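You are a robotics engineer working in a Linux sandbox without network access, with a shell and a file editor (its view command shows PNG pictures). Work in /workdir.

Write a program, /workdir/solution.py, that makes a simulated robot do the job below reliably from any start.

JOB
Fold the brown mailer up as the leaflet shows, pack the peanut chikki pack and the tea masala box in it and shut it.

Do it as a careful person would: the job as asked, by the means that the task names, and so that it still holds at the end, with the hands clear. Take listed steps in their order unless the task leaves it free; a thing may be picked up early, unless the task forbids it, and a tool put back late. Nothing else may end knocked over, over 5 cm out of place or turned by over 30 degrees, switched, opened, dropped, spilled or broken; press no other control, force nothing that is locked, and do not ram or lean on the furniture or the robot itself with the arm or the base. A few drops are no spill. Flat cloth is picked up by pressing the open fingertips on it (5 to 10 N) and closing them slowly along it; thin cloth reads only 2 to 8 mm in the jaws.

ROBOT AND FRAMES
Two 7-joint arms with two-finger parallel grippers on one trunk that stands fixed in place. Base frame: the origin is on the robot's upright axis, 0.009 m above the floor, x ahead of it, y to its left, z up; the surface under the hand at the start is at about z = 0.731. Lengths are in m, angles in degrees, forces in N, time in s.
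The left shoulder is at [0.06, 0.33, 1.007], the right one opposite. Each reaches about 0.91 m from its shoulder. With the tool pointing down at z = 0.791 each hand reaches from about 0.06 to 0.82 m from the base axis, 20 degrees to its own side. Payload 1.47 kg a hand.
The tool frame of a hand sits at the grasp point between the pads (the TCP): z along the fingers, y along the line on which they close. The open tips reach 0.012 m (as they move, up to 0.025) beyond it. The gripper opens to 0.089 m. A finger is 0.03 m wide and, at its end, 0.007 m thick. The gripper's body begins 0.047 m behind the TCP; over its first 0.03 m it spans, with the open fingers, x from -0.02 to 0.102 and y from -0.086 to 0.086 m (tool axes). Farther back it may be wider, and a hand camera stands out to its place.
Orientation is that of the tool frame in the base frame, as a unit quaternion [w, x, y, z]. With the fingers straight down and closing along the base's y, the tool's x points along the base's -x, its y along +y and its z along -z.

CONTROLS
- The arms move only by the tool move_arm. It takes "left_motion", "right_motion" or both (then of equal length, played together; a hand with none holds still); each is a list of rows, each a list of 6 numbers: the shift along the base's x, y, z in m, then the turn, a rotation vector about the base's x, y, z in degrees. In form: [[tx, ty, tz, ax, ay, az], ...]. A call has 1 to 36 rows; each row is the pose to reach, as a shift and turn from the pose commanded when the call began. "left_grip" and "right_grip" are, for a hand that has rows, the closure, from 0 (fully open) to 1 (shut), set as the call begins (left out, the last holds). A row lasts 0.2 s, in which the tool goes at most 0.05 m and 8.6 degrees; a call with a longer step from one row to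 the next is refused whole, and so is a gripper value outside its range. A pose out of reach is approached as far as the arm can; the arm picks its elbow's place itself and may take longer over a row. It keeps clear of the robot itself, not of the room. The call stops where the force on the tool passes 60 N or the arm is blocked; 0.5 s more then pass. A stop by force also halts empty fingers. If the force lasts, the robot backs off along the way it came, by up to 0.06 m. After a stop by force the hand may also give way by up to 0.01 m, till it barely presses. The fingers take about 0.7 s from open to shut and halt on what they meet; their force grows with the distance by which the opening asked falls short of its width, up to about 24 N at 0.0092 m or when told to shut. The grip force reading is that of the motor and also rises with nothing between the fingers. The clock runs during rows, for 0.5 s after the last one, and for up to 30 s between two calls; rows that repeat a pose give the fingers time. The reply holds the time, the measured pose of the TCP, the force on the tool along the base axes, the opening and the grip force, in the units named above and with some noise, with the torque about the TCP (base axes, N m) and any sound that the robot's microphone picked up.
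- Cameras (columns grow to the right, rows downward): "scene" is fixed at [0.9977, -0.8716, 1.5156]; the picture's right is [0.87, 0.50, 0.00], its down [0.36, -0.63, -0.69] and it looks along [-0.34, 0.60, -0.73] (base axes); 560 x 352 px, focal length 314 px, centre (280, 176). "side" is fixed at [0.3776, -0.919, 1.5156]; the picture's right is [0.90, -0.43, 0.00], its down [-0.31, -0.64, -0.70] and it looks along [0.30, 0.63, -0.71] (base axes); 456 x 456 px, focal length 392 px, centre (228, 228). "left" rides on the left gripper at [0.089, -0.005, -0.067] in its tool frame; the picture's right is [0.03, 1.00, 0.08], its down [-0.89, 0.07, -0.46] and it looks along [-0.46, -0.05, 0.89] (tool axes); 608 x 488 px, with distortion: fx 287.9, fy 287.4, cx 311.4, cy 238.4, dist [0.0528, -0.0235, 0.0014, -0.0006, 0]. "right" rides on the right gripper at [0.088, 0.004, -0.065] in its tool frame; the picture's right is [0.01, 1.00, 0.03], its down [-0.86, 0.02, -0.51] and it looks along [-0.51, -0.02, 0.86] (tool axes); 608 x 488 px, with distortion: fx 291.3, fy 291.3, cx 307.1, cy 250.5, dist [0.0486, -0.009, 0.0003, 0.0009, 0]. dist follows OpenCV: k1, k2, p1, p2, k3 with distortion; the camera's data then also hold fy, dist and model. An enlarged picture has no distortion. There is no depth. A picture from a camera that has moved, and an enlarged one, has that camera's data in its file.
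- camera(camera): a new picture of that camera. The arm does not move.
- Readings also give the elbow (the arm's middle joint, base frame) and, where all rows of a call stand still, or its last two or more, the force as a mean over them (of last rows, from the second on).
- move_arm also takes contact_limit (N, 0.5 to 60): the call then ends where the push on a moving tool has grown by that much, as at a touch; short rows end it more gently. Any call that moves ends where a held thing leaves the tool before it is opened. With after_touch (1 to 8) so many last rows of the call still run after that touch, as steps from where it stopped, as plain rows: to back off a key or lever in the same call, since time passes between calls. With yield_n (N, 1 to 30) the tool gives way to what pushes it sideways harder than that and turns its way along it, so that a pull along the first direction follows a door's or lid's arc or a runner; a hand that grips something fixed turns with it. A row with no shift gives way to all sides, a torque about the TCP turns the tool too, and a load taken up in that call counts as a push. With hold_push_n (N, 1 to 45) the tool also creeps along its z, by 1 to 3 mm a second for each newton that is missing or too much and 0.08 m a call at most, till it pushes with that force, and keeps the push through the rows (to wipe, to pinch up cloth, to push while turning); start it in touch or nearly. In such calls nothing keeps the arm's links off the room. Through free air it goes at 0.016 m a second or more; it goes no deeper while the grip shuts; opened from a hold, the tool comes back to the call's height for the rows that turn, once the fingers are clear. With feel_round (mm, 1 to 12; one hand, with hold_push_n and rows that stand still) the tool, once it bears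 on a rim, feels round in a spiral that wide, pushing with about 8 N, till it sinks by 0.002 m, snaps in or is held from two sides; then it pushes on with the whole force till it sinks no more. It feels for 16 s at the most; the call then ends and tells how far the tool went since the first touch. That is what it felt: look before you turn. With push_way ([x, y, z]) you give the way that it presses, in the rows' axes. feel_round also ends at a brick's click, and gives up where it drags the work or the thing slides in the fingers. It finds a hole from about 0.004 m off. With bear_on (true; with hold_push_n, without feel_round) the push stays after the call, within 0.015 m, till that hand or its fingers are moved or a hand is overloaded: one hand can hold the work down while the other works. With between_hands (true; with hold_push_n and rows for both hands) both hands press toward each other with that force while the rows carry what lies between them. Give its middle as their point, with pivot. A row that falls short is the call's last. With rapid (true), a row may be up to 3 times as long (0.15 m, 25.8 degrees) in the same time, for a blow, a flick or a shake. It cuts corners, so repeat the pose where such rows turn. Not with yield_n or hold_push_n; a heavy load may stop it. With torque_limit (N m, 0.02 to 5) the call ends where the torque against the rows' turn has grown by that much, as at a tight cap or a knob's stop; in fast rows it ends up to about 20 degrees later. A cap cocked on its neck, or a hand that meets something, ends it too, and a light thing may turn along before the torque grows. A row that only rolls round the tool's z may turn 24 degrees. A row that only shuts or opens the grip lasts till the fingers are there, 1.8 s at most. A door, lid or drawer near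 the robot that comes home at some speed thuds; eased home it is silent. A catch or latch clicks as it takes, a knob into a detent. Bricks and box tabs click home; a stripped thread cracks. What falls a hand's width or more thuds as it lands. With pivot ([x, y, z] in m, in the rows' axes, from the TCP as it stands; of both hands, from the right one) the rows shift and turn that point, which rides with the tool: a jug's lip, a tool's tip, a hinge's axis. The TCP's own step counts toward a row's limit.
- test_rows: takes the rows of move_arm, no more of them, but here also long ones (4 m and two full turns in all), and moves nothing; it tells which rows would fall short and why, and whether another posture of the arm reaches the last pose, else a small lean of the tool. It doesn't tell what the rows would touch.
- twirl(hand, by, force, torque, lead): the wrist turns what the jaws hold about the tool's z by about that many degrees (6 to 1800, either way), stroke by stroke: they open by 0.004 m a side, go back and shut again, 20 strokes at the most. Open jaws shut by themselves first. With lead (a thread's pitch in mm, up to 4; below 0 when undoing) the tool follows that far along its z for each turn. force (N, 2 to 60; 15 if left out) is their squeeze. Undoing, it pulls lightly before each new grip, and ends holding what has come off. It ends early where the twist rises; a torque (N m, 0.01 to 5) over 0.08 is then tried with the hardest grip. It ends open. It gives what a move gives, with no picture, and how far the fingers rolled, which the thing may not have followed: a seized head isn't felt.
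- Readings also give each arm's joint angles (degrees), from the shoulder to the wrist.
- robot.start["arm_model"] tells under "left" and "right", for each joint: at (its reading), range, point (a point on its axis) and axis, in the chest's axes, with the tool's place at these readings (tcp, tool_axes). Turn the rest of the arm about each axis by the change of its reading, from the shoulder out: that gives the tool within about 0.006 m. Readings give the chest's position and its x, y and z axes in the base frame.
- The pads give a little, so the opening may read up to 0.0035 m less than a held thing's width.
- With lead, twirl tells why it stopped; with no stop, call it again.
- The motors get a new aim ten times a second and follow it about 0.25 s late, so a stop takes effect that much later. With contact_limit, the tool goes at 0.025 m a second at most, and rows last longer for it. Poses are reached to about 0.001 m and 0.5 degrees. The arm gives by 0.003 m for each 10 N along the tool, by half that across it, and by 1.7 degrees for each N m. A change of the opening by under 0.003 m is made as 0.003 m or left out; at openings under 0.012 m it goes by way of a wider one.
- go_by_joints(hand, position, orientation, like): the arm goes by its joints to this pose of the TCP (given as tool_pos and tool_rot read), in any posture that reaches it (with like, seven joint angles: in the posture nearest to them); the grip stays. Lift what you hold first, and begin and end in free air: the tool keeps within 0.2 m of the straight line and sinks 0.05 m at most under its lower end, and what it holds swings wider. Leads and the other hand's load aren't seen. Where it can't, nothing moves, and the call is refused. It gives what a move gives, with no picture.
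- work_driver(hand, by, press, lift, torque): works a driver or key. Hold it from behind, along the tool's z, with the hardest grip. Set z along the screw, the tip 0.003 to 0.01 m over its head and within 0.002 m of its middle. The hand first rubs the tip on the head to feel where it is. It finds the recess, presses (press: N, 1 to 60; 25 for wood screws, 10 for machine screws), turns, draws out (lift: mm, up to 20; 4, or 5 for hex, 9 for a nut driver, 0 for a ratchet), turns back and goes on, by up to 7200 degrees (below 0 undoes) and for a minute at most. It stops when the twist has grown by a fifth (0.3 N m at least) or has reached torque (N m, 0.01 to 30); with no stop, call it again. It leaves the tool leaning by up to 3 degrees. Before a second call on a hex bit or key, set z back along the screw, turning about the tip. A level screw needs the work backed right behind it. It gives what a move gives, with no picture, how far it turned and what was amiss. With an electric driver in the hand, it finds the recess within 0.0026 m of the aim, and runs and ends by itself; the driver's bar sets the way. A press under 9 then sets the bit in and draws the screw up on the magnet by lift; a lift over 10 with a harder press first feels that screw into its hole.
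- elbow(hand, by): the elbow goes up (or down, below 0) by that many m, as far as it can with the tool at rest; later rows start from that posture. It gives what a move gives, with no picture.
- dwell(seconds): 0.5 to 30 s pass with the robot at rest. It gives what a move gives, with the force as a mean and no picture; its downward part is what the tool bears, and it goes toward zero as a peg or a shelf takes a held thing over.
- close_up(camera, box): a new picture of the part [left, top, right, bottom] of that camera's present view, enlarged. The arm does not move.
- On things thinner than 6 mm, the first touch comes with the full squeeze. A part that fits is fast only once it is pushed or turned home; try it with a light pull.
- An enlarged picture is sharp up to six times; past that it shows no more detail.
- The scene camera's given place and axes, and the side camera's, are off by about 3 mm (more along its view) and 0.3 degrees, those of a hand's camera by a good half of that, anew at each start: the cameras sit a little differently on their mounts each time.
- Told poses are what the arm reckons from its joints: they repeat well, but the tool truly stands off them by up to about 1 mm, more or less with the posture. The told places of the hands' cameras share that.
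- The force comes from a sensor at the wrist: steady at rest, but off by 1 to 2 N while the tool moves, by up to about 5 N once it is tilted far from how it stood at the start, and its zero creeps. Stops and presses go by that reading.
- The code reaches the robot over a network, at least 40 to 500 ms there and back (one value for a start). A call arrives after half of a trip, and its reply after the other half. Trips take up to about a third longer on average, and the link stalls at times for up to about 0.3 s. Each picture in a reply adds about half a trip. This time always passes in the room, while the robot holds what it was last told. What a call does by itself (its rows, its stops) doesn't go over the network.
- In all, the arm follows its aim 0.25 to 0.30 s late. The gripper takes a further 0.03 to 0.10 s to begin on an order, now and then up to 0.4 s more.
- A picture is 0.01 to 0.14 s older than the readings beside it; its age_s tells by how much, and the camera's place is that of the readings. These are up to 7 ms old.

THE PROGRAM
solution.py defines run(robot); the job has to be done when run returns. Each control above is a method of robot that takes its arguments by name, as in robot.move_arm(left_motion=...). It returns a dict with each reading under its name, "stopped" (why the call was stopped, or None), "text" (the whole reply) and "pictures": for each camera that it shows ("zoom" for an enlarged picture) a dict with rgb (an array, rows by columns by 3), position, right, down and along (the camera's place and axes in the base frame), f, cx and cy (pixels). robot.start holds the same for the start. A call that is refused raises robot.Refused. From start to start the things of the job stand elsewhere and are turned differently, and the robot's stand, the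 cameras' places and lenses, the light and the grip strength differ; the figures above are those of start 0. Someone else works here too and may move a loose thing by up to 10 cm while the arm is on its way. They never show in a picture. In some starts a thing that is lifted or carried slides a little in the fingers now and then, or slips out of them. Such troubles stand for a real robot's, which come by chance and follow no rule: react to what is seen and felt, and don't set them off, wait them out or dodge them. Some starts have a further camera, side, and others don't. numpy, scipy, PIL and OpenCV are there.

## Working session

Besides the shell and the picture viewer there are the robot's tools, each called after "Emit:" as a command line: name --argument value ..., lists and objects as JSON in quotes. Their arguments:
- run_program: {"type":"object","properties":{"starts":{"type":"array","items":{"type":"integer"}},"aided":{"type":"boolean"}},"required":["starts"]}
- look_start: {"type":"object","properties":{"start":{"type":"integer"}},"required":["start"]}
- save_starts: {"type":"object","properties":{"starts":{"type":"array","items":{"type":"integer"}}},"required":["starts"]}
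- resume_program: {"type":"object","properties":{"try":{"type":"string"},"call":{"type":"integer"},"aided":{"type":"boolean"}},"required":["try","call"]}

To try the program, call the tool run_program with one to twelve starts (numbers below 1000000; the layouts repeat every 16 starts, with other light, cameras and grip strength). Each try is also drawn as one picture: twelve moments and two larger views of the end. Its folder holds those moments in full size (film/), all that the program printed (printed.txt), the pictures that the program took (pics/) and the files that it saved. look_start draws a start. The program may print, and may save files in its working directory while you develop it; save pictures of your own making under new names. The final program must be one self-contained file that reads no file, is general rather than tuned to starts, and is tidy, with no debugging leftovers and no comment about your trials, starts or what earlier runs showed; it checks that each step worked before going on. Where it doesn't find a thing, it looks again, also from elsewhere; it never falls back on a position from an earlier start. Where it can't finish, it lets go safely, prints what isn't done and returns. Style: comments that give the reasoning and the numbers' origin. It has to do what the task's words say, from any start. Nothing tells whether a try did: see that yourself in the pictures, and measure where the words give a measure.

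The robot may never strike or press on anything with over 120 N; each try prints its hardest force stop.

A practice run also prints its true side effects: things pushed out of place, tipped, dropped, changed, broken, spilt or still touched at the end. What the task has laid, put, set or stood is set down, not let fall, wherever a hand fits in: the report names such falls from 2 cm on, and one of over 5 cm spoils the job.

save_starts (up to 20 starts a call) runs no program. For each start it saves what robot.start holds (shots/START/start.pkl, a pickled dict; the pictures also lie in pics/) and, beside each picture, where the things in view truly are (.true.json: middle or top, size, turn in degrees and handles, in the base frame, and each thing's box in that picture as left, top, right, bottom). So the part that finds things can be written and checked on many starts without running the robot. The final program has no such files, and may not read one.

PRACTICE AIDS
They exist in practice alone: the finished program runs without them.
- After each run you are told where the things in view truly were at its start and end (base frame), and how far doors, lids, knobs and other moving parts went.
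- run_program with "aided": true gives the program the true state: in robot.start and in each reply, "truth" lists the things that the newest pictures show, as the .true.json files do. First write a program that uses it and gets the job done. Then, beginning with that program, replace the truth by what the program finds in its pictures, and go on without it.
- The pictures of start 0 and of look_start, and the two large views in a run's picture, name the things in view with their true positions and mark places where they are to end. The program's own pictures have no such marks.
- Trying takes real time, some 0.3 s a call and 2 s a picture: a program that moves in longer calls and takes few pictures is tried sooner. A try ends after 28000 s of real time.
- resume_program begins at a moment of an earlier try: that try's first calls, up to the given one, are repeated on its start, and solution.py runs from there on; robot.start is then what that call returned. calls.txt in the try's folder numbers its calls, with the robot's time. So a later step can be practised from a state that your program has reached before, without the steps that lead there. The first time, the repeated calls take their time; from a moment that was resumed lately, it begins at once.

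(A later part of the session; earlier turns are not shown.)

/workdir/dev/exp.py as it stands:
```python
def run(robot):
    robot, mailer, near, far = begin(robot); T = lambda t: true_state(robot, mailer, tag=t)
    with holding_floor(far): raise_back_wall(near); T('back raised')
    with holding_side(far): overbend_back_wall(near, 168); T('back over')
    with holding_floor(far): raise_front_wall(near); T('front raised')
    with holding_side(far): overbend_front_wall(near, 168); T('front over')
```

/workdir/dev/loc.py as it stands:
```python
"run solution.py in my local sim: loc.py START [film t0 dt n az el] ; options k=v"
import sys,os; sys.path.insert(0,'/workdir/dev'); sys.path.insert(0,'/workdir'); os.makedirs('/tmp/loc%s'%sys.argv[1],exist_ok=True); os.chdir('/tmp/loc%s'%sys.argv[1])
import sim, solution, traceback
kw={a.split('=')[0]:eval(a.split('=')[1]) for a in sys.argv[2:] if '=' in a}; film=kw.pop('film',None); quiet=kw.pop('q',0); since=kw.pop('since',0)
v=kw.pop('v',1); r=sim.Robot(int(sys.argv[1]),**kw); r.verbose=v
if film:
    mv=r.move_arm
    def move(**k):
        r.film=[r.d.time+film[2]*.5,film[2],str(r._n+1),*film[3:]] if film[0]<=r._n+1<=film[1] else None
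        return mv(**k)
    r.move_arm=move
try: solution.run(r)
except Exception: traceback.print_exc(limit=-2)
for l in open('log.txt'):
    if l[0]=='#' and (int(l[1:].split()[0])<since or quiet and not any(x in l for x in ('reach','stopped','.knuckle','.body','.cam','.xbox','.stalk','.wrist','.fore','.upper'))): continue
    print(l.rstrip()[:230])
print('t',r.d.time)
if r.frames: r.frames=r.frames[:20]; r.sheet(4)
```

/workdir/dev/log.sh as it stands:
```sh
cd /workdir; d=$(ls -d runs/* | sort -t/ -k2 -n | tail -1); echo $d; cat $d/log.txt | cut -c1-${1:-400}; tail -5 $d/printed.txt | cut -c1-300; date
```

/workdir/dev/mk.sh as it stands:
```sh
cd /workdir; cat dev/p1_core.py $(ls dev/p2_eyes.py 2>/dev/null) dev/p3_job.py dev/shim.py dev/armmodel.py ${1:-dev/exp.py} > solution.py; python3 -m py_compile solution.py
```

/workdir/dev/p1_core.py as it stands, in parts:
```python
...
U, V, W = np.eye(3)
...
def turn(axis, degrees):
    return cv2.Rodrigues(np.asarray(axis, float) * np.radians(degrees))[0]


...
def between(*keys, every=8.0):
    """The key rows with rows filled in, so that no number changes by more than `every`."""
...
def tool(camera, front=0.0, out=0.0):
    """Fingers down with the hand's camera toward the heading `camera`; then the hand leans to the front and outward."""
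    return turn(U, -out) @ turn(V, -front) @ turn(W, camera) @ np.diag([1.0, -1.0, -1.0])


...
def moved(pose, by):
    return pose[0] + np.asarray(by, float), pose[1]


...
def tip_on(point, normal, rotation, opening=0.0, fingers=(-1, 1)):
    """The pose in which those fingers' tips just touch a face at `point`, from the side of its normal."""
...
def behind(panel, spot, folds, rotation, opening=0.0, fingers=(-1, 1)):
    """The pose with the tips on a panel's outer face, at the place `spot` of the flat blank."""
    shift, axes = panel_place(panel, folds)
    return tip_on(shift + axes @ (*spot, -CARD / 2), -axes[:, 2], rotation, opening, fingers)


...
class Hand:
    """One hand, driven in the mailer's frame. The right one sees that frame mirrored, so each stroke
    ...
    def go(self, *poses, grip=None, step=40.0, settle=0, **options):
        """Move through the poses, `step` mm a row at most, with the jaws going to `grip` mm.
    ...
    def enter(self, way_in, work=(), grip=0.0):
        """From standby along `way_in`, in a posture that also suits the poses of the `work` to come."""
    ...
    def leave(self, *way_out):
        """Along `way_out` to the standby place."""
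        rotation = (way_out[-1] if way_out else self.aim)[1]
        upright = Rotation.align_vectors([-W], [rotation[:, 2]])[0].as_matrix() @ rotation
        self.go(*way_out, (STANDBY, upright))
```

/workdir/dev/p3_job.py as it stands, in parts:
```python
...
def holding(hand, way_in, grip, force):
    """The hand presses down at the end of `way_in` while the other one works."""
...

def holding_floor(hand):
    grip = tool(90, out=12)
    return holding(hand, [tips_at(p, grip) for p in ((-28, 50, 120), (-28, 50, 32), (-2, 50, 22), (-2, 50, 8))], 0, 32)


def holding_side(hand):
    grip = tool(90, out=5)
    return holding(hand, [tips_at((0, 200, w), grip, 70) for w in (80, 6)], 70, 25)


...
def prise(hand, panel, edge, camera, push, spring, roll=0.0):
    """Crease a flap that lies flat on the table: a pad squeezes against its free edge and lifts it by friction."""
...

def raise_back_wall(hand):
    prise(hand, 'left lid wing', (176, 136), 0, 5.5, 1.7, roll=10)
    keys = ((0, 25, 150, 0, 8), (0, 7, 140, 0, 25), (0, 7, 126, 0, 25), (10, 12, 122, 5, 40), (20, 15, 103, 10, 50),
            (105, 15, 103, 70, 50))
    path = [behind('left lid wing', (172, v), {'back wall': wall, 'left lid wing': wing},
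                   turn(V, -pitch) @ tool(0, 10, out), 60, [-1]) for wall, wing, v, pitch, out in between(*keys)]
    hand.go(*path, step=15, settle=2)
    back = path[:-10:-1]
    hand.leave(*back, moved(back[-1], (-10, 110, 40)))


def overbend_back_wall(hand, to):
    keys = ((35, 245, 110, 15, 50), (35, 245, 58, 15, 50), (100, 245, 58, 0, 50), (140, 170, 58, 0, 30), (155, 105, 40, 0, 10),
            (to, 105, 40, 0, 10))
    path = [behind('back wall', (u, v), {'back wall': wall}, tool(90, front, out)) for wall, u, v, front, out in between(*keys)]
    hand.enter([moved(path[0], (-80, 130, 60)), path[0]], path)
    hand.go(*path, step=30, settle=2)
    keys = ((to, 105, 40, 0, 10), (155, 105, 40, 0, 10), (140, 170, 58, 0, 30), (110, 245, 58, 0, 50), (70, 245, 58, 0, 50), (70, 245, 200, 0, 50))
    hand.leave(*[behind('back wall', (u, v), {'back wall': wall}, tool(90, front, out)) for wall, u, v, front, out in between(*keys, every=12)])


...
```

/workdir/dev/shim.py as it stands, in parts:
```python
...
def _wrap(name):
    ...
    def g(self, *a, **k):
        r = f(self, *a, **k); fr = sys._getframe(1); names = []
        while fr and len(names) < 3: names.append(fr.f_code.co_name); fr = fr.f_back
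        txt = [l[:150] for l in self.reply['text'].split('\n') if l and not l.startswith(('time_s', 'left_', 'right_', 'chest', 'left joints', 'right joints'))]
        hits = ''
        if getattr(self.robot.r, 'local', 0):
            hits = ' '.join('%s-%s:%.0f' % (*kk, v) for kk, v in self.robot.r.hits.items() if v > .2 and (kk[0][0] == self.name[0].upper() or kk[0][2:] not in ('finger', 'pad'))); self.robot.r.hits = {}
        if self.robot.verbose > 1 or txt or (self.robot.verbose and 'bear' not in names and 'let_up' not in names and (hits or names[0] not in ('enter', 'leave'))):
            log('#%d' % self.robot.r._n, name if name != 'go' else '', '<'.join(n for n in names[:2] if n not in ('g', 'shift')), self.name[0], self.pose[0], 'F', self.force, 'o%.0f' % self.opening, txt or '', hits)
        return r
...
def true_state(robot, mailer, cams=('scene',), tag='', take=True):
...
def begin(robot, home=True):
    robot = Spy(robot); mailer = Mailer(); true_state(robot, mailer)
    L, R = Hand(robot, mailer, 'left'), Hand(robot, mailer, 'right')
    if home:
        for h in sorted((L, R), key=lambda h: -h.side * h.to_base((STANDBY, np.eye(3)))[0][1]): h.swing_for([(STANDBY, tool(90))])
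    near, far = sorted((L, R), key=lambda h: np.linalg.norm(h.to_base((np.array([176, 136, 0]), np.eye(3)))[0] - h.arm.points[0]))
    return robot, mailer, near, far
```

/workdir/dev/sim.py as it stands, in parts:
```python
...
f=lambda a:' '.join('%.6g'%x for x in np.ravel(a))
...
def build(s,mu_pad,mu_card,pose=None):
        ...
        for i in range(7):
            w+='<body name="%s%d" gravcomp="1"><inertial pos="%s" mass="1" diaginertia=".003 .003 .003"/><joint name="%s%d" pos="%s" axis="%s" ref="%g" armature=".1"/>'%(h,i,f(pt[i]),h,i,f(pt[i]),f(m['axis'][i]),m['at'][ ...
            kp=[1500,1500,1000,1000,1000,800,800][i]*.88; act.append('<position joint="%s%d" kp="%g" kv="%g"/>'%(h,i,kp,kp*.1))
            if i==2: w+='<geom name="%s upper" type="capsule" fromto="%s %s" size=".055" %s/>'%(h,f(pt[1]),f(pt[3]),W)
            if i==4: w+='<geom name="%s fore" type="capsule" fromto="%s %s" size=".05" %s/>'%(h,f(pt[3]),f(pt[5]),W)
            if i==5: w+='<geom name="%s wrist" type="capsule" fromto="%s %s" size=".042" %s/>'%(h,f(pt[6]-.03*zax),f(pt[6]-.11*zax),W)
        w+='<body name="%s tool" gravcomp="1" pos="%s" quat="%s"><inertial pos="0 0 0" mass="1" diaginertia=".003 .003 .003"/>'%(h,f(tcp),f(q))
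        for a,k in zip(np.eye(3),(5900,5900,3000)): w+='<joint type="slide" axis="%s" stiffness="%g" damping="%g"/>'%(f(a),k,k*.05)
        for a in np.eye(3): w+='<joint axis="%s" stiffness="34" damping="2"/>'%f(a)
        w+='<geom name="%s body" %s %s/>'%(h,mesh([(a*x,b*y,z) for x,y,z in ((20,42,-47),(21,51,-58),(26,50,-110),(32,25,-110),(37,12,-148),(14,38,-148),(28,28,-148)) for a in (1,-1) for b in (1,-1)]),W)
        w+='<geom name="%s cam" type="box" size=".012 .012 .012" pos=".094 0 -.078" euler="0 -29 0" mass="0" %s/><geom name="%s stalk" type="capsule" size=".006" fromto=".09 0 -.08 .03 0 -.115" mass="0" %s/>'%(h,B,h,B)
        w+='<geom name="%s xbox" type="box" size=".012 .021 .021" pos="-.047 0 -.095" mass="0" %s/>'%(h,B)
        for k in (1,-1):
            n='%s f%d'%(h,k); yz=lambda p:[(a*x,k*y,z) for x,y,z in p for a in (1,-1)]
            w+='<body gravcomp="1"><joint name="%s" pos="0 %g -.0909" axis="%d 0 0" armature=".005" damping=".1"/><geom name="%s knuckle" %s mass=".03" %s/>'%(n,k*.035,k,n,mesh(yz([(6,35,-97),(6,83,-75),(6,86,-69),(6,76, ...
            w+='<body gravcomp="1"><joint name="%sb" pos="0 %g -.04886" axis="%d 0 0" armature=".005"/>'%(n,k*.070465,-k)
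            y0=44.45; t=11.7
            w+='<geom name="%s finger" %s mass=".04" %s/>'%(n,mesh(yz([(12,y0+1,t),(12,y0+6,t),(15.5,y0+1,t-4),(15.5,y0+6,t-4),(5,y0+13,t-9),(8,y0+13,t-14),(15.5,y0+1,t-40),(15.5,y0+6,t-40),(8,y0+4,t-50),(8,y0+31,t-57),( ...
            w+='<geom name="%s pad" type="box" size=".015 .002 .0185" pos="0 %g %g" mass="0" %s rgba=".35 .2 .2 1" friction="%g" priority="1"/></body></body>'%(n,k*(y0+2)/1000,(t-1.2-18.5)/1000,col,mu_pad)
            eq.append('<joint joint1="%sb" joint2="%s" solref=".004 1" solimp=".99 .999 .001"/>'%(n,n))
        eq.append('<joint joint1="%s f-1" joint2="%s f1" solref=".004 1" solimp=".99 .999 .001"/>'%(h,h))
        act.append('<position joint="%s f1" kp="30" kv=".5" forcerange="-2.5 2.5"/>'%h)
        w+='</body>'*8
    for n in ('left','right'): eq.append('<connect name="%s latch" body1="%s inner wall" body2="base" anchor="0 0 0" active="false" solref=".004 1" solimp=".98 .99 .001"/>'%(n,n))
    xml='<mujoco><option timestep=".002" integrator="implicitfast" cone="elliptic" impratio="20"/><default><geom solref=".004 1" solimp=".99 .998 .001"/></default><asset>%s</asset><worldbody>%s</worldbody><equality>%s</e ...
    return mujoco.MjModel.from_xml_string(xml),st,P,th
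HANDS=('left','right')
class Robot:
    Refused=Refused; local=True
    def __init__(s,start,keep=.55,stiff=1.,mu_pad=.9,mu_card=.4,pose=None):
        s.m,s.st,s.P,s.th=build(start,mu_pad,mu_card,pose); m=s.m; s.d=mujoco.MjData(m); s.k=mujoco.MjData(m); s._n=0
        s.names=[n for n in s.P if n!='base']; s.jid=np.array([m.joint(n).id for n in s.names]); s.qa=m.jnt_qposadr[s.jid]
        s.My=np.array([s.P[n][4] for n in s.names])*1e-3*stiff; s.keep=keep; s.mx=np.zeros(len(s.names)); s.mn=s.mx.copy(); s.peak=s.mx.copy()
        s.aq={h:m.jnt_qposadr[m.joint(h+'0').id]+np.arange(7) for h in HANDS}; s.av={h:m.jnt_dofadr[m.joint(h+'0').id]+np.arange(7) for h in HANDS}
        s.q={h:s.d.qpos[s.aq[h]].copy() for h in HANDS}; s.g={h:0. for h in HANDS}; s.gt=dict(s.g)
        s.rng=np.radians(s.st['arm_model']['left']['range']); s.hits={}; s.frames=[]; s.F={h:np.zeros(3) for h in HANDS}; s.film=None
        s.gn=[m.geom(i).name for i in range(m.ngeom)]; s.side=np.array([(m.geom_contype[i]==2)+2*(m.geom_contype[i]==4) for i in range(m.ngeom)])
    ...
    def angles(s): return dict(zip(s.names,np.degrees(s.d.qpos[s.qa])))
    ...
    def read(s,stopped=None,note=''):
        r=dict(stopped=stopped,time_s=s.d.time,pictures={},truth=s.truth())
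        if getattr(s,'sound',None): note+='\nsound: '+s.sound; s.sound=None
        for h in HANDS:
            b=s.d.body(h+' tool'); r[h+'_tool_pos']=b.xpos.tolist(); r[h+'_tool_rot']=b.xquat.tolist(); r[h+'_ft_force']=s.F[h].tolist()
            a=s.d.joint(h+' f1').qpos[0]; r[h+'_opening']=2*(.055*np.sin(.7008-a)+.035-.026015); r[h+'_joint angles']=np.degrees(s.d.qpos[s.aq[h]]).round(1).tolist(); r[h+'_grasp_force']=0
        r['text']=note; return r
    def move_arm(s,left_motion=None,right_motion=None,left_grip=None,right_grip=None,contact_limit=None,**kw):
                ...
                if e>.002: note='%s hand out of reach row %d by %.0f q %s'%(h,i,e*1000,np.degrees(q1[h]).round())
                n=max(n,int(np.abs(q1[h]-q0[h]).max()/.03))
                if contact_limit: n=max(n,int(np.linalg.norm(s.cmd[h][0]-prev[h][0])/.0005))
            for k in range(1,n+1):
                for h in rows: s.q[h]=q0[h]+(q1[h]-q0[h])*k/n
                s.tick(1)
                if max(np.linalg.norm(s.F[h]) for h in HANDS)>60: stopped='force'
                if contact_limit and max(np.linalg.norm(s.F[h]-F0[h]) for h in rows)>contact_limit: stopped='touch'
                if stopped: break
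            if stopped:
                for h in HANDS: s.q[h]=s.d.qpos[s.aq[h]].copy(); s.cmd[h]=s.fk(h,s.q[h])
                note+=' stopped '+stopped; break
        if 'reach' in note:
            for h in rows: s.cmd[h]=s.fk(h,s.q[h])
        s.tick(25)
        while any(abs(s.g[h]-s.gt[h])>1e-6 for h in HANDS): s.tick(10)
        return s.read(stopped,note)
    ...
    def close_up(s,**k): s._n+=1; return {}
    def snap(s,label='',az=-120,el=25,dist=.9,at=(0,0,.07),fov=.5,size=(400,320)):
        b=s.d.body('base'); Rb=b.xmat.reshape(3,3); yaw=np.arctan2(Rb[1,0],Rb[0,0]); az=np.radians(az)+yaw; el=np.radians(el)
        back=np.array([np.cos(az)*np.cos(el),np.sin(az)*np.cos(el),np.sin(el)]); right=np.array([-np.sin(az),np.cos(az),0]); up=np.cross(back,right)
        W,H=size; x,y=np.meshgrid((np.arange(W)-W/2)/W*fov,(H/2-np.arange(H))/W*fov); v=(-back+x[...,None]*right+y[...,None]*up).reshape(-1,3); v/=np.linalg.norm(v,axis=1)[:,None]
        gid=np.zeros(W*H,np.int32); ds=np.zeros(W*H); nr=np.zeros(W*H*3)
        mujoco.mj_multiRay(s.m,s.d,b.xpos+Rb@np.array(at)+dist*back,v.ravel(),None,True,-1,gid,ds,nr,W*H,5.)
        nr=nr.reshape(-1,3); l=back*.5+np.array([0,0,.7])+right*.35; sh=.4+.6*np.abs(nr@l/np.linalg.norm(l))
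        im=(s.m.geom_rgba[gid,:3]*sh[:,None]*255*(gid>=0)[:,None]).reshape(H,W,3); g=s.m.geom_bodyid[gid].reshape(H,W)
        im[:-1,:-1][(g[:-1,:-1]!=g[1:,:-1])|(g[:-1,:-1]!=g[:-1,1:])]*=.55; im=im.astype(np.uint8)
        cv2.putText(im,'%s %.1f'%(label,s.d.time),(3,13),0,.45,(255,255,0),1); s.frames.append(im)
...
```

View /workdir/dev/a.png

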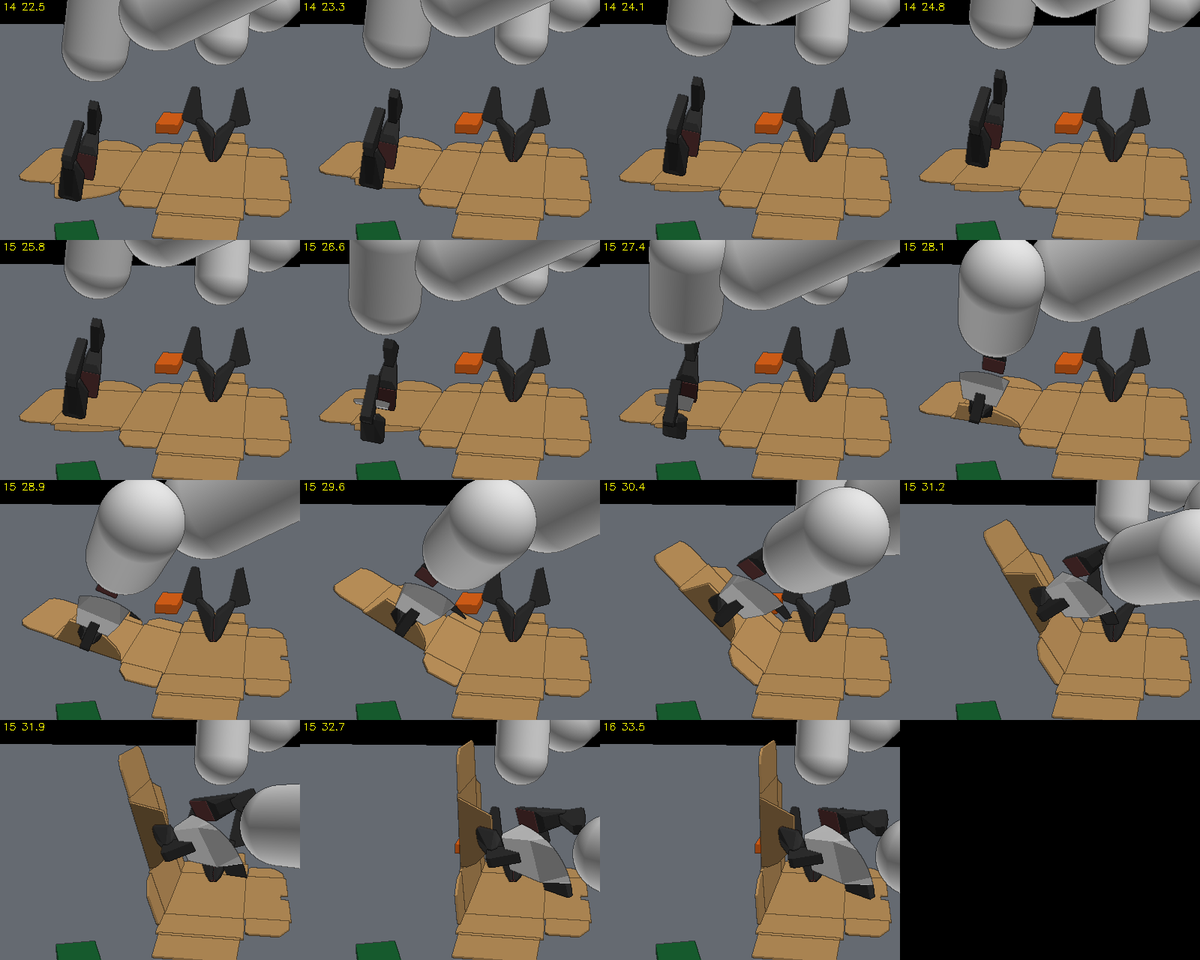

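```bash
cd /workdir && python3 - <<'E'
s=open('dev/sim.py').read()
s=s.replace("""damping="2"/>'%f(a)\n""","""damping="2"/>'%f(a)\n        w+='<body gravcomp="1">'\n""").replace("w+='</body>'*8","w+='</body>'*9")
s=s.replace("            if stopped:\n                for h in HANDS:","""            if s.trace and s.trace[0]<=s._n<=s.trace[1] and i%s.trace[2]==0: print(' ',s._n,i,*[(s.d.body('base').xmat.reshape(3,3).T@s.F[h]).round(1) for h in rows],' '.join('%s=%.0f'%(''.join(w[0] for w in n.split()),a) for n,a in s.angles().items() if abs(a)>1))
            if stopped:\n                for h in HANDS:""").replace("Refused=Refused; local=True","Refused=Refused; local=True; trace=None")
open('dev/sim.py','w').write(s)
s=open('dev/loc.py').read()
s=s.replace("v=kw.pop('v',1);","v=kw.pop('v',1); sim.Robot.trace=kw.pop('trace',None); until=kw.pop('until',9999);").replace("if film:\n    mv","if 1:\n    mv").replace("        r.film=[r.d.time+film[2]*.5,film[2],str(r._n+1),*film[3:]] if film[0]","        if r._n>=until: raise KeyboardInterrupt\n        r.film=[r.d.time+film[2]*.5,film[2],str(r._n+1),*film[3:]] if film and film[0]").replace("except Exception:","except KeyboardInterrupt: pass\nexcept Exception:")
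open('dev/loc.py','w').write(s)
s=open('dev/sim.py').read().replace("size=(400,320)","size=(320,256)"); open('dev/sim.py','w').write(s)
E
python3 dev/loc.py 2 "trace=(12,14,1)" until=14 v=2 since=10
```

```text
  12 0 [0.3 3.3 5.6] 
  12 1 [0.2 2.1 2.8] 
  12 2 [0.2 2.1 2.8] 
  13 0 [0.4 4.7 2.6] 
  13 1 [0.4 4.8 2.6] 
  13 2 [0.4 4.8 2.6] 
  14 0 [ 0.8  5.2 -0.1] 
  14 1 [ 0.9  5.2 -0.2] llw=3
  14 2 [ 1.1  5.2 -0.4] bw=1 llw=5
  14 3 [ 1.4  5.5 -0.4] bw=2 l=1 llw=7
  14 4 [ 1.6  5.7 -0.4] bw=3 l=2 llw=11
  14 5 [ 2.   5.4 -0.1] bw=2 l=2 llw=17
  14 6 [2.3 4.7 0.3] l=2 llw=25
  14 7 [2.4 4.5 0.7] l=2 llw=31
  14 8 [0. 0. 0.] llw=19
  14 9 [0. 0. 0.] llw=15
  14 10 [0. 0. 0.] llw=15
  14 11 [0. 0. 0.] llw=15
  14 12 [0. 0. 0.] llw=15
  14 13 [0. 0. 0.] llw=15
  TRUTH  #1  | [557. 119. 750.] -4.0
#10  bear l [171.5 111.7  24.9] F [-0.  -0.2  2.7] o60  L.finger-table:3
#11  prise l [171.6 110.3  24.8] F [-0.   1.5  2.6] o60  L.finger-table:5
#12  bear l [171.4 107.4  24.8] F [0.2 2.1 2.8] o61  L.finger-table:6 L.pad-llw:1
#13  bear l [171.5 107.   24.6] F [0.4 4.7 2.6] o61  L.finger-table:3 L.pad-llw:4
#14  prise<raise_back_wall l [170.   79.1  66.6] F [0. 0. 0.] o60  L.finger-table:2 L.pad-llw:5 L.finger-llw:1
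t 25.25999999999688
```

```bash
cd /workdir && python3 - <<'E'
s=open('dev/p3_job.py').read()
s=s.replace("(176, 136), 0, 5.5","(188, 136), 0, 5.5").replace("def holding_floor(hand):","def holding_floor(hand, u=-2):").replace("(-2, 50, 22), (-2, 50, 8)","(u, 50, 22), (u, 50, 8)")
open('dev/p3_job.py','w').write(s)
E
sed -i 's/with holding_floor(far): raise_back/with holding_floor(far,-35): raise_back/' dev/exp.py; sh dev/mk.sh; python3 dev/loc.py 2 "trace=(14,31,5)" since=13 until=33 "film=(28,32,1.2,100,15,.9,(.09,0,.08))"
```

```text
  14 0 [0.6 4.4 2.4] 
  15 0 [ 2.2  4.5 -0.2] 
  15 5 [ 3.4  5.6 -0.2] bw=4 l=3 llw=11
  15 10 [0. 0. 0.] llw=10
  16 0 [0. 0. 0.] llw=10
  16 5 [0. 0. 0.] llw=10
  16 10 [ 1.3  2.9 -0.2] l=1 llw=22
  16 15 [ 0.7  1.3 -1.4] bw=8 l=4 llw=49
  16 20 [ 0.9  0.8 -1.8] bw=24 l=4 llw=54
  16 25 [0. 0. 0.] bw=7 llw=26
  16 30 [0. 0. 0.] bw=7 llw=26
  16 35 [0. 0. 0.] bw=7 llw=26
  17 0 [0. 0. 0.] bw=7 llw=26
  18 0 [0. 0. 0.] bw=7 llw=26
  18 5 [0. 0. 0.] bw=7 llw=26
  18 10 [0. 0. 0.] bw=7 llw=26
  18 15 [0. 0. 0.] bw=7 llw=26
  20 0 [ 0.7 -0.8 23.8] bw=7 llw=26
  21 0 [0. 0. 0.] bw=7 llw=26
  21 5 [0. 0. 0.] bw=7 llw=26
  21 10 [0. 0. 0.] bw=7 llw=26
  22 0 [0. 0. 0.] bw=7 llw=26
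  22 5 [0. 0. 0.] bw=7 llw=26
  23 0 [0. 0. 0.] bw=7 llw=26
  24 0 [0.3 0.2 1.7] bw=7 llw=26
  25 0 [1.  0.3 5.5] bw=7 llw=26
  25 5 [ 2.1  0.  19.1] bw=7 llw=26
  26 0 [ 1.1  0.3 23.1] bw=7 llw=26
  27 0 [ 1.  -1.1 19.3] bw=7 llw=26
  28 0 [-0.6  0.6 27.7] bw=7 llw=26
  30 0 [0. 0. 0.] bw=7 llw=26
  30 5 [0. 0. 0.] bw=7 llw=26
  30 10 [0. 0. 0.] bw=7 llw=26
  31 0 [0. 0. 0.] bw=7 llw=26
  31 5 [0. 0. 0.] bw=7 llw=26
  31 10 [0. 0. 0.] bw=7 llw=26
  31 15 [0. 0. 0.] bw=7 llw=26
  31 20 [0. 0. 0.] bw=7 llw=26
  31 25 [0. 0. 0.] bw=7 llw=26
  31 30 [0. 0. 0.] bw=7 llw=26
  31 35 [0. 0. 0.] bw=7 llw=26
  TRUTH  #1  | [557. 119. 750.] -4.0
#15  prise<raise_back_wall l [182.1  79.1  66.5] F [0. 0. 0.] o60  L.finger-table:2 L.pad-llw:5
#17  raise_back_wall<run l [ -7.9 100.  126.9] F [0. 0. 0.] o60  L.finger-table:13 L.pad-llw:8 L.finger-llw:2
  TRUTH back raised #19 bw=7 llw=26 | [560.8 116.2 750. ] -6.6
#32  overbend_back_wall<run l [ 5.1 44.2 40.7] F [0. 0. 0.] o0
t 76.08000000000409
```

View /workdir/dev/a.png

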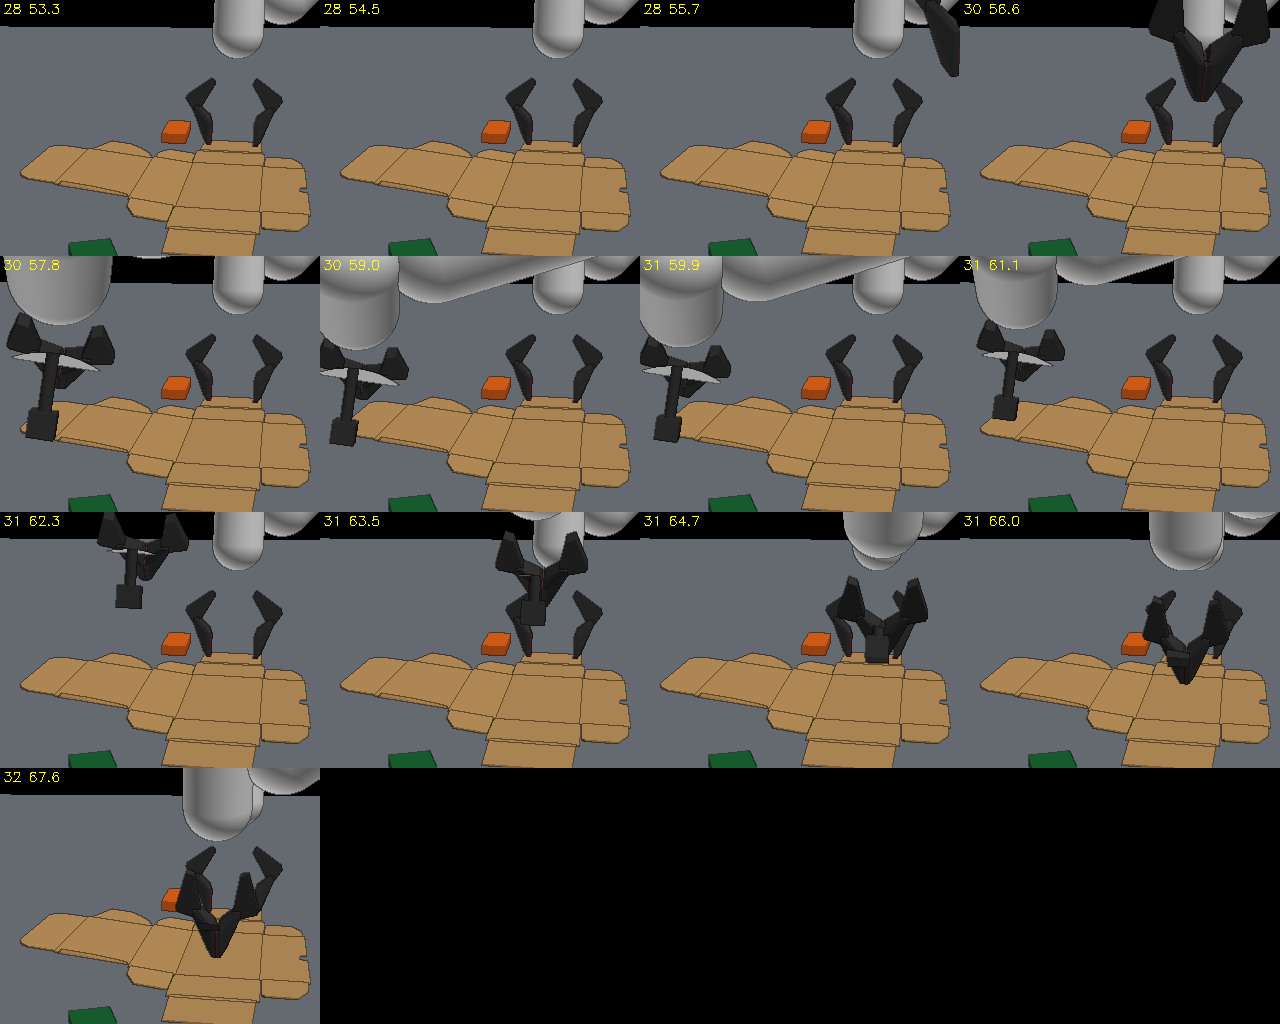

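```bash
cd /workdir && python3 - <<'E'
s=open('dev/sim.py').read()
i=s.index("        w+='<geom name=\"%s body\""); j=s.index("\n",i)
s=s[:i]+'''        for i,(x,y,z0,z1) in enumerate(((20,44,-47,-56),(22,51,-56,-85),(26,49,-85,-112),(33,33,-112,-150))): w+='<geom name="%s %d body" type="box" size="%s" pos="0 0 %g" %s/>'%(h,i,f(np.array([x,y,(z0-z1)/2])/1000),(z0+z1)/2000,W.replace('mass="0"','mass=".02"'))'''+s[j:]
open('dev/sim.py','w').write(s)
s=open('dev/p3_job.py').read()
s=s.replace('''def holding_side(hand):''','''def holding_lid(hand):
    grip = tool(0, front=30, out=10)
    return holding(hand, [tip_on(np.array([145, 55, w]), W, grip) for w in (80, 6)], 0, 30)


def holding_side(hand):''')
i=s.index("def raise_back_wall"); j=s.index("def overbend_back_wall")
s=s[:i]+'''def prise_wing(hand):
    prise(hand, 'left lid wing', (188, 136), 0, 6, 1.7, roll=10)
    hand.leave(moved(hand.aim, (0, 40, 0)), moved(hand.aim, (0, 60, 50)))


def raise_back_wall(hand):
    keys = ((0, 8, 150, 0, 45), (0, 8, 120, 0, 45), (0, 9, 85, 0, 50), (8, 0, 74, 0, 50), (105, 0, 74, 65, 50))
    path = [moved(behind('back wall', (172, v), {'back wall': wall}, turn(V, -pitch) @ tool(0, 10, out), 60, [-1]), up * W)
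            for wall, up, v, pitch, out in between(*keys)]
    hand.enter([moved(path[0], 60 * W), path[0]], path, grip=60)
    hand.go(*path, step=18, settle=2)
    back = path[:-10:-1]
    hand.leave(*back, moved(back[-1], (-10, 110, 10)))


'''+s[j:]
open('dev/p3_job.py','w').write(s)
E
sed -i 's/^    with holding_floor(far,-35)/    with holding_lid(far): prise_wing(near); T("wing")\n&/' dev/exp.py; sh dev/mk.sh; python3 dev/loc.py 2 "film=(37,41,1.2,100,15,.9,(.09,0,.08))"
```

```text
  TRUTH  #1  | [557. 119. 750.] -4.0
#2 swing_for begin<run l [-130.  260.  230.] F [0. 0. 0.] o89
#3 swing_for begin<run r [-130.  260.  230.] F [0. 0. 0.] o89
#11  prise l [183.6 110.3  24.8] F [-0.   1.5  2.6] o60  L.finger-table:5
#14  prise<prise_wing l [183.5  83.9  69.7] F [0.  5.2 4.1] o61  L.finger-table:2 L.pad-llw:6 L.finger-llw:5
#15  leave<prise_wing l [-129.9  260.   230. ] F [0. 0. 0.] o60  L.finger-llw:4 L.pad-llw:2
  TRUTH wing #16 llw=26 | [557.1 119.  750. ] -4.0
#24  enter<raise_back_wall l [168.3 141.1  41.2] F [-1.3 -0.   2.3] o60  L.finger-table:7
#25  raise_back_wall<run l [  2.6  75.3 132.5] F [ 4.9  7.3 -1.1] o61  L.finger-table:13 L.pad-llw:13 R.wrist-lf:3
#26  leave<raise_back_wall l [-129.9  260.   230. ] F [ 1.3  0.  -2.3] o60  R.wrist-lf:3 L.pad-llw:13
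  TRUTH back raised #27 bw=48 llw=26 | [561.4 114.6 750. ] -7.6
#36  overbend_back_wall<run l [ 8.8 43.2 61.8] F [-12.2   0.8  35.5] o-4  L.finger-lf:2 L.finger-lid:40
#38  leave<overbend_back_wall l [-129.9  260.   230. ] F [0. 0. 0.] o-0  L.finger-lid:38 L.pad-lid:2 L.finger-lf:1
  TRUTH back over #39 bw=70 llw=22 l=34 lf=-8 | [582.2 107.1 750. ] -13.6
#50  prise l [-91.9  50.   23. ] F [-2.1  0.   3.5] o61  L.finger-table:3
t 115.0799999999132
Traceback (most recent call last):
  File "/workdir/solution.py", line 414, in raise_front_wall
    prise(hand, 'front wall', (-117, 50), 90, 10, 2.9)
    ~~~~~^^^^^^^^^^^^^^^^^^^^^^^^^^^^^^^^^^^^^^^^^^^^^
  File "/workdir/solution.py", line 377, in prise
    raise Failed(f'the edge of the {panel} was not felt')
solution.Failed: the edge of the front wall was not felt
```

```bash
cd /workdir && python3 - <<'E'
s=open('dev/p3_job.py').read()
i=s.index("def raise_back_wall")
s=s[:i]+'''def raise_back_wall(hand):
    under = [tip_on(np.array([172, v, 2.0]), W, tool(0, 10, 48), 60, [-1]) for v in (145, 90)]
    lift = [behind('back wall', (172, 76), {'back wall': wall}, turn(V, -pitch) @ tool(0, 10, 50), 60, [-1])
            for wall, pitch in between((9, 0), (98, 60))]
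    hand.enter([moved(under[0], 60 * W), under[0]], lift, grip=60)
    hand.go(under[1], *lift, step=18, settle=2)
    hand.leave(*lift[:2:-1], moved(lift[3], (0, 75, 0)), moved(lift[3], (-60, 130, 60)))


def overbend_back_wall(hand):
    keys = ((34, 150, 5, 58), (34, 72, 5, 58), (100, 72, 0, 58), (175, 72, 0, 20))
    path = [behind('back wall', (172, v), {'back wall': wall}, tool(0, front, out)) for wall, v, front, out in between(*keys)]
    hand.enter([moved(path[0], (-60, 70, 60)), path[0]], path)
    hand.go(*path, step=30, settle=2)
    back = path[:-14:-1]
    hand.leave(*back, moved(back[-1], 110 * V))


def raise_front_wall(hand):
    prise(hand, 'front wall', (-117, 50), 90, 10, 2.9)
    under = [tip_on(np.array([u, 50, w]), W, tool(90, front), 60, [-1]) for u, w, front in ((-128, 40, 8), (-122, 2, 25), (-106, 2, 25))]
    lift = [behind('front wall', (-104, 50), {'front wall': wall}, tool(90, front), 60, [-1])
            for wall, front in between((22, 30), (38, 35), (100, 35))]
    hand.go(*under, *lift, step=15, settle=2)
    hand.leave(*lift[:0:-1], moved(lift[1], (-30, 0, 20)), moved(lift[1], (-40, 0, 80)))


def overbend_front_wall(hand):
    keys = ((25, -130, 35), (25, -106, 35), (90, -106, 35), (171, -106, 25))
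    path = [behind('front wall', (u, 35), {'front wall': wall}, tool(90, front)) for wall, u, front in between(*keys)]
    hand.enter([moved(path[0], 60 * W), path[0]], path)
    hand.go(*path, step=15, settle=2)
    back = path[:-14:-1]
    hand.leave(*back, moved(back[-1], (-30, 0, 50)))
'''
open('dev/p3_job.py','w').write(s)
E
sed -i 's/, 168)/)/' dev/exp.py; sh dev/mk.sh; python3 dev/loc.py 2 since=17
```

```text
  TRUTH  #1  | [557. 119. 750.] -4.0
  TRUTH wing #16 llw=26 | [557.1 119.  750. ] -4.0
#25  raise_back_wall<run l [ 16.6  74.9 135.7] F [ 2.3  4.7 -1.4] o61  L.pad-llw:8
#26  leave<raise_back_wall l [-129.9  260.   230. ] F [0. 0. 0.] o60  L.pad-llw:5
  TRUTH back raised #27 bw=45 llw=26 | [561.7 114.4 750. ] -7.8
#37  overbend_back_wall<run l [-62.2  78.4  46.2] F [-2.  -1.7 22.6] o-2  L.body-llw:3 L.knuckle-llw:4 L.finger-llw:1 L.finger-lid:52 L.pad-lid:9
#38  leave<overbend_back_wall l [-129.9  260.   230. ] F [0. 0. 0.] o-0  L.finger-lid:22 L.pad-lid:1
  TRUTH back over #39 bw=86 lbe=-46 llw=25 l=20 rbe=-46 | [523.4 124.  750. ] 2.0
#42  enter<holding r [-2.  55.  31.7] F [-0.1  0.1  0.1] o-0  R.body-lf:0 R.body-lid:1 R.wrist-lf:0
#51  prise l [-91.8  50.4  23. ] F [-1.9  0.   3.2] o61  L.finger-table:3
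#57  prise<raise_front_wall l [-56.5  52.5  73.2] F [-7.   0.8  4.3] o61  L.finger-table:4 L.pad-fw:8 L.finger-fw:8
#58  raise_front_wall<run l [-37.4  49.3  88. ] F [-8.5 -0.2  3.9] o61  L.finger-fw:7 L.pad-fw:9 R.knuckle-fw:4
#59  leave<raise_front_wall l [-130.   259.9  230. ] F [0. 0. 0.] o60  L.pad-fw:8 R.knuckle-fw:4
  TRUTH front raised #60 bw=83 fw=43 lbe=-46 llw=25 l=20 rbe=-46 | [528.7 123.  750. ] 0.1
#62  leave<holding r [-130.   259.9  230. ] F [ 0.1 -0.1 -0.1] o-0  R.wrist-lf:0 R.body-lid:1 R.body-lf:0
#70  overbend_front_wall<run l [-14.4  35.6  34.1] F [-1.8  1.  -0.3] o-0  L.finger-fw:5
#71  leave<overbend_front_wall l [-130.   259.9  230. ] F [0. 0. 0.] o-0  L.finger-fw:2
  TRUTH front over #72 bw=86 fw=43 lbe=-46 llw=25 l=20 rbe=-46 | [592.4 100.  750. ] -16.9
#74  leave<holding r [-129.9  260.   230. ] F [0. 0. 0.] o70  R.finger-riw:1
t 152.60000000000053
```

```bash
cd /workdir && python3 - <<'E'
s=open('dev/p3_job.py').read()
s=s.replace("for v in (145, 90)]","for v in (145, 104)]").replace("tool(0, 10, 48), 60","tool(0, 10, 52), 60")
s=s.replace("""behind('back wall', (172, 76), {'back wall': wall}, turn(V, -pitch) @ tool(0, 10, 50), 60, [-1])
            for wall, pitch in between((9, 0), (98, 60))]""","""behind('left lid wing', (172, 105), {'back wall': wall, 'left lid wing': 38}, turn(V, -pitch) @ tool(0, 10, 52), 60, [-1])
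            for wall, pitch in between((3, 0), (98, 60))]""")
s=s.replace("    hand.go(*path, step=30, settle=2)\n","    hand.go(*path[:-4], step=30, settle=2); SPY('bw')\n    for p in path[-4:]: hand.go(p, step=30, settle=2); SPY('bw')\n")
open('dev/p3_job.py','w').write(s)
s=open('dev/shim.py').read()
s=s.replace("    L, R = Hand(","    global SPY; SPY = lambda t='', cams=('scene',): true_state(robot, mailer, cams, t, take=False)\n    L, R = Hand(")
open('dev/shim.py','w').write(s)
E
cat > dev/exp.py <<'E'
def run(robot):
    robot, mailer, near, far = begin(robot); T = lambda t: true_state(robot, mailer, tag=t)
    with holding_lid(far): prise_wing(near); T('wing')
    with holding_floor(far, -35): raise_back_wall(near); T('back raised')
    with holding_side(far): overbend_back_wall(near); T('back over')
E
sh dev/mk.sh; python3 dev/loc.py 2 since=17
```

```text
  TRUTH  #1  | [557. 119. 750.] -4.0
  TRUTH wing #16 llw=26 | [557.1 119.  750. ] -4.0
#25  raise_back_wall<run l [ -2.6 103.7 133.5] F [ 2.   0.8 -1.2] o60  L.pad-llw:3
#26  leave<raise_back_wall l [-129.9  260.   230. ] F [0. 0. 0.] o60  L.pad-llw:3
  TRUTH back raised #27 bw=41 llw=26 | [556.  118.9 750. ] -3.8
#35  overbend_back_wall<run l [-35.1  87.4  99.5] F [1.4 2.1 1.3] o-0  L.knuckle-llw:4 L.body-llw:3 L.finger-llw:2 L.finger-lid:2 L.pad-lid:9 L.pad-llw:7
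  TRUTH bw #36 bw=128 llw=26 l=5 | [525.4 123.9 750. ] 3.9
#37  overbend_back_wall<run l [-44.7  84.9  88.4] F [ 1.1 -0.3  4.9] o-1  L.pad-lid:4 L.finger-lid:5
  TRUTH bw #38 bw=132 lbe=-4 llw=26 l=18 rbe=-4 | [525.1 124.  750. ] 4.0
#39  overbend_back_wall<run l [-52.   83.1  74. ] F [ 1.8 -0.9  4.8] o-1  L.finger-lid:6
  TRUTH bw #40 bw=133 lbe=-5 llw=26 l=45 rbe=-5 | [524.5 124.1 750. ] 4.2
#41  overbend_back_wall<run l [-56.4  81.8  66. ] F [-3.3 -1.2 20.2] o-2  L.finger-lid:21
  TRUTH bw #42 bw=138 lbe=-11 llw=20 l=57 rbe=-11 | [524.5 124.1 750. ] 4.2
#43  overbend_back_wall<run l [-62.4  78.6  45.8] F [-4.4 -2.7 12.1] o-2  L.finger-lid:48
  TRUTH bw #44 bw=161 lbe=-90 llw=7 l=27 lf=-2 rbe=-90 | [531.7 123.7 750. ] 2.4
#45  leave<overbend_back_wall l [-129.9  260.   230. ] F [0. 0. 0.] o-0  L.finger-lid:19 L.pad-lid:1
  TRUTH back over #46 bw=86 lbe=-45 llw=19 l=28 rbe=-45 | [531.7 123.7 750. ] 2.4
t 88.45999999997524
```

Emit:
run_program --starts '[2]' --aided true

```text
start 2: the program crashed; ended at 3 s after 2 calls; force stops 0; side effects: none; picture: runs/012_start2/film.png
truly, at the start (base frame, m): brown mailer middle [0.557, 0.119, 0.751], turned -94.0 degrees; peanut chikki pack middle [0.634, -0.141, 0.759], turned -95.0 degrees; brown mailer inside top [0.561, 0.119, 0.753], turned -94.0 degrees; tea masala box middle [0.699, 0.386, 0.76], turned -72.0 degrees; brown mailer right front ear middle [0.464, 0.012, 0.751], turned to -0.0 degrees (shut 90.0, open 0.0); brown mailer right inner wall middle [0.542, -0.074, 0.751], turned to 0.0 degrees (shut 90.0, open 0.0); brown mailer right wall top middle [0.545, -0.04, 0.751], turned to 0.0 degrees (shut 90.0, open 0.0); brown mailer right outer wall middle [0.547, -0.005, 0.751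], turned to -0.0 degrees (shut 90.0, open 0.0); brown mailer front wall middle [0.472, 0.126, 0.751], turned to -0.0 degrees (shut 90.0, open 0.0); brown mailer right back ear middle [0.632, 0.0, 0.751], turned to 0.0 degrees (shut 90.0, open 0.0); brown mailer left front ear middle [0.481, 0.239, 0.751], turned to -0.0 degrees (shut 90.0, open 0.0); brown mailer left inner wall middle [0.571, 0.313, 0.751], turned to 0.0 degrees (shut 90.0, open 0.0); brown mailer left wall top middle [0.568, 0.279, 0.751], turned to 0.0 degrees (shut 90.0, open 0.0); brown mailer left outer wall middle [0.566, 0.244, 0.751], turned to -0.0 degrees (shut 90.0, open 0.0); brown mailer back wall middle [0.642, 0.113, 0.751], turned to -0.0 degrees (shut 90.0, open 0.0); brown mailer right lid wing middle [0.718, 0.002, 0.751], turned to 0.0 degrees (shut 90.0, open 0.0)
truly, at the end (base frame, m): brown mailer middle [0.557, 0.119, 0.751], turned -94.0 degrees; peanut chikki pack middle [0.634, -0.141, 0.759], turned -95.0 degrees; brown mailer inside top [0.561, 0.119, 0.753], turned -94.0 degrees; tea masala box middle [0.699, 0.386, 0.76], turned -72.0 degrees; brown mailer left inner wall middle [0.571, 0.313, 0.751], turned to 0.0 degrees (shut 90.0, open 0.0); brown mailer left front ear middle [0.481, 0.239, 0.751], turned to -0.0 degrees (shut 90.0, open 0.0); brown mailer left wall top middle [0.568, 0.279, 0.751], turned to 0.0 degrees (shut 90.0, open 0.0); brown mailer left outer wall middle [0.566, 0.244, 0.751], turned to -0.0 degrees (shut 90.0, open 0.0); brown mailer right front ear middle [0.464, 0.012, 0.751], turned to -0.0 degrees (shut 90.0, open 0.0); brown mailer right inner wall middle [0.542, -0.074, 0.751], turned to 0.0 degrees (shut 90.0, open 0.0); brown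 mailer right wall top middle [0.545, -0.04, 0.751], turned to 0.0 degrees (shut 90.0, open 0.0); brown mailer right outer wall middle [0.547, -0.005, 0.751], turned to -0.0 degrees (shut 90.0, open 0.0); brown mailer front wall middle [0.472, 0.126, 0.751], turned to -0.0 degrees (shut 90.0, open 0.0); brown mailer right back ear middle [0.632, 0.0, 0.751], turned to 0.0 degrees (shut 90.0, open 0.0); brown mailer left back ear middle [0.649, 0.226, 0.751], turned to 0.0 degrees (shut 90.0, open 0.0); brown mailer back wall middle [0.642, 0.113, 0.751], turned to -0.0 degrees (shut 90.0, open 0.0)
truly, parts that move: brown mailer right front ear turns from 90 (shut) to 0 (open) degrees: -0 at the start, -0 to -0 on the way, -0 at the end; brown mailer right inner wall turns from 90 (shut) to 0 (open) degrees: 0 at the start, 0 to 0 on the way, 0 at the end; brown mailer right wall top turns from 90 (shut) to 0 (open) degrees: 0 at the start, 0 to 0 on the way, 0 at the end; brown mailer right outer wall turns from 90 (shut) to 0 (open) degrees: -0 at the start, -0 to -0 on the way, -0 at the end; brown mailer front wall turns from 90 (shut) to 0 (open) degrees: -0 at the start, -0 to -0 on the way, -0 at the end; brown mailer right back ear turns from 90 (shut) to 0 (open) degrees: 0 at the start, 0 to 0 on the way, 0 at the end; brown mailer left front ear turns from 90 (shut) to 0 (open) degrees: -0 at the start, -0 to -0 on the way, -0 at the end; brown mailer left inner wall turns from 90 (shut) to 0 (open) degrees: 0 at the start, 0 to 0 on the way, 0 at the end
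Traceback (most recent call last):
  File "solution.py", line 484, in run
    robot, mailer, near, far = begin(robot); T = lambda t: true_state(robot, mailer, tag=t)
                               ~~~~~^^^^^^^
  File "solution.py", line 479, in begin
    for h in sorted((L, R), key=lambda h: -h.side * h.to_base((STANDBY, np.eye(3)))[0][1]): h.swing_for([(STANDBY, tool(90))])
                                                                                            ~~~~~~~~~~~^^^^^^^^^^^^^^^^^^^^^^^
  File "solution.py", line 450, in g
    hits = ' '.join('%s-%s:%.0f' % (*kk, v) for kk, v in self.robot.r.hits.items() if v > .2 and (kk[0][0] == self.name[0].upper() or kk[0][2:] not in ('finger', 'pad'))); self.robot.r.hits = {}
                                                         ^^^^^^^^^^^^^^^^^^^^^^^
AttributeError: 'function' object has no attribute 'items'
```

```bash
cd /workdir && sh dev/log.sh 200
```

```text
runs/012_start2
  TRUTH  #2  | [556.6 119.1 749.5] -4.3
                                                                                            ~~~~~~~~~~~^^^^^^^^^^^^^^^^^^^^^^^
  File "solution.py", line 450, in g
    hits = ' '.join('%s-%s:%.0f' % (*kk, v) for kk, v in self.robot.r.hits.items() if v > .2 and (kk[0][0] == self.name[0].upper() or kk[0][2:] not in ('finger', 'pad'))); self.robot.r.hits = {}
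                                                         ^^^^^^^^^^^^^^^^^^^^^^^
AttributeError: 'function' object has no attribute 'items'
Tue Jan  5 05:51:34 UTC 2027
```

```bash
cd /workdir && sed -i "s/if getattr(self.robot.r, 'local', 0):/if getattr(self.robot.r, 'local', 0) is True:/" dev/shim.py && sed -i 's/keys = ((34, 150, 5, 58), (34, 72, 5, 58)/keys = ((26, 150, 5, 62), (26, 72, 5, 62)/' dev/p3_job.py && sh dev/mk.sh; grep -h -B1 "fw=1[0-9][0-9]" runs/00[5-9]*/log.txt runs/010*/log.txt runs/00[5-9]*/printed.txt 2>/dev/null| cut -c1-200 | head -30; python3 dev/loc.py 2 since=30 until=36
```

```text
#33 to 110 t55 l [25.1 74.1 27.2] F[ 0.   0.  23.7] o0.0 r [-35.5 -44.1  87.3] F[-2.6  0.6  2.9] o60.5 
   TRUTH fw=104 | base (array([ 2.5, -0.9,  1.2]), -93.0, 0)
--
#37 to 130 t64 l [25.2 74.1 27.2] F[-0.1 -0.  23.9] o0.0 r [-20.4 -43.8  78. ] F[-2.3  1.3  2.7] o60.5 
   TRUTH fw=124 | base (array([ 2.5, -0.9,  1.2]), -93.0, 0)
--
#41 to 150 t73 l [25.4 74.  27.2] F[ 0.7 -0.  23.1] o0.0 r [-11.7 -44.   64.1] F[-6.6 -0.5  3.1] o61.5 
   TRUTH fw=137 lfe=-5 rfe=-5 | base (array([ 3.5, -0.9,  1.2]), -92.0, 0)
  TRUTH  #1  | [557. 119. 750.] -4.0
  TRUTH wing #16 llw=26 | [557.1 119.  750. ] -4.0
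  TRUTH back raised #27 bw=41 llw=26 | [556.  118.9 750. ] -3.8
#35  overbend_back_wall<run l [-34.5  90.2  99.8] F [1.3 5.1 1.4] o1  L.body-llw:3 L.knuckle-llw:4 L.finger-llw:2 L.pad-llw:9
  TRUTH bw #36 bw=129 lbe=-2 llw=24 l=6 rbe=-2 | [524.9 123.4 750. ] 4.1
t 75.5600000000053
```

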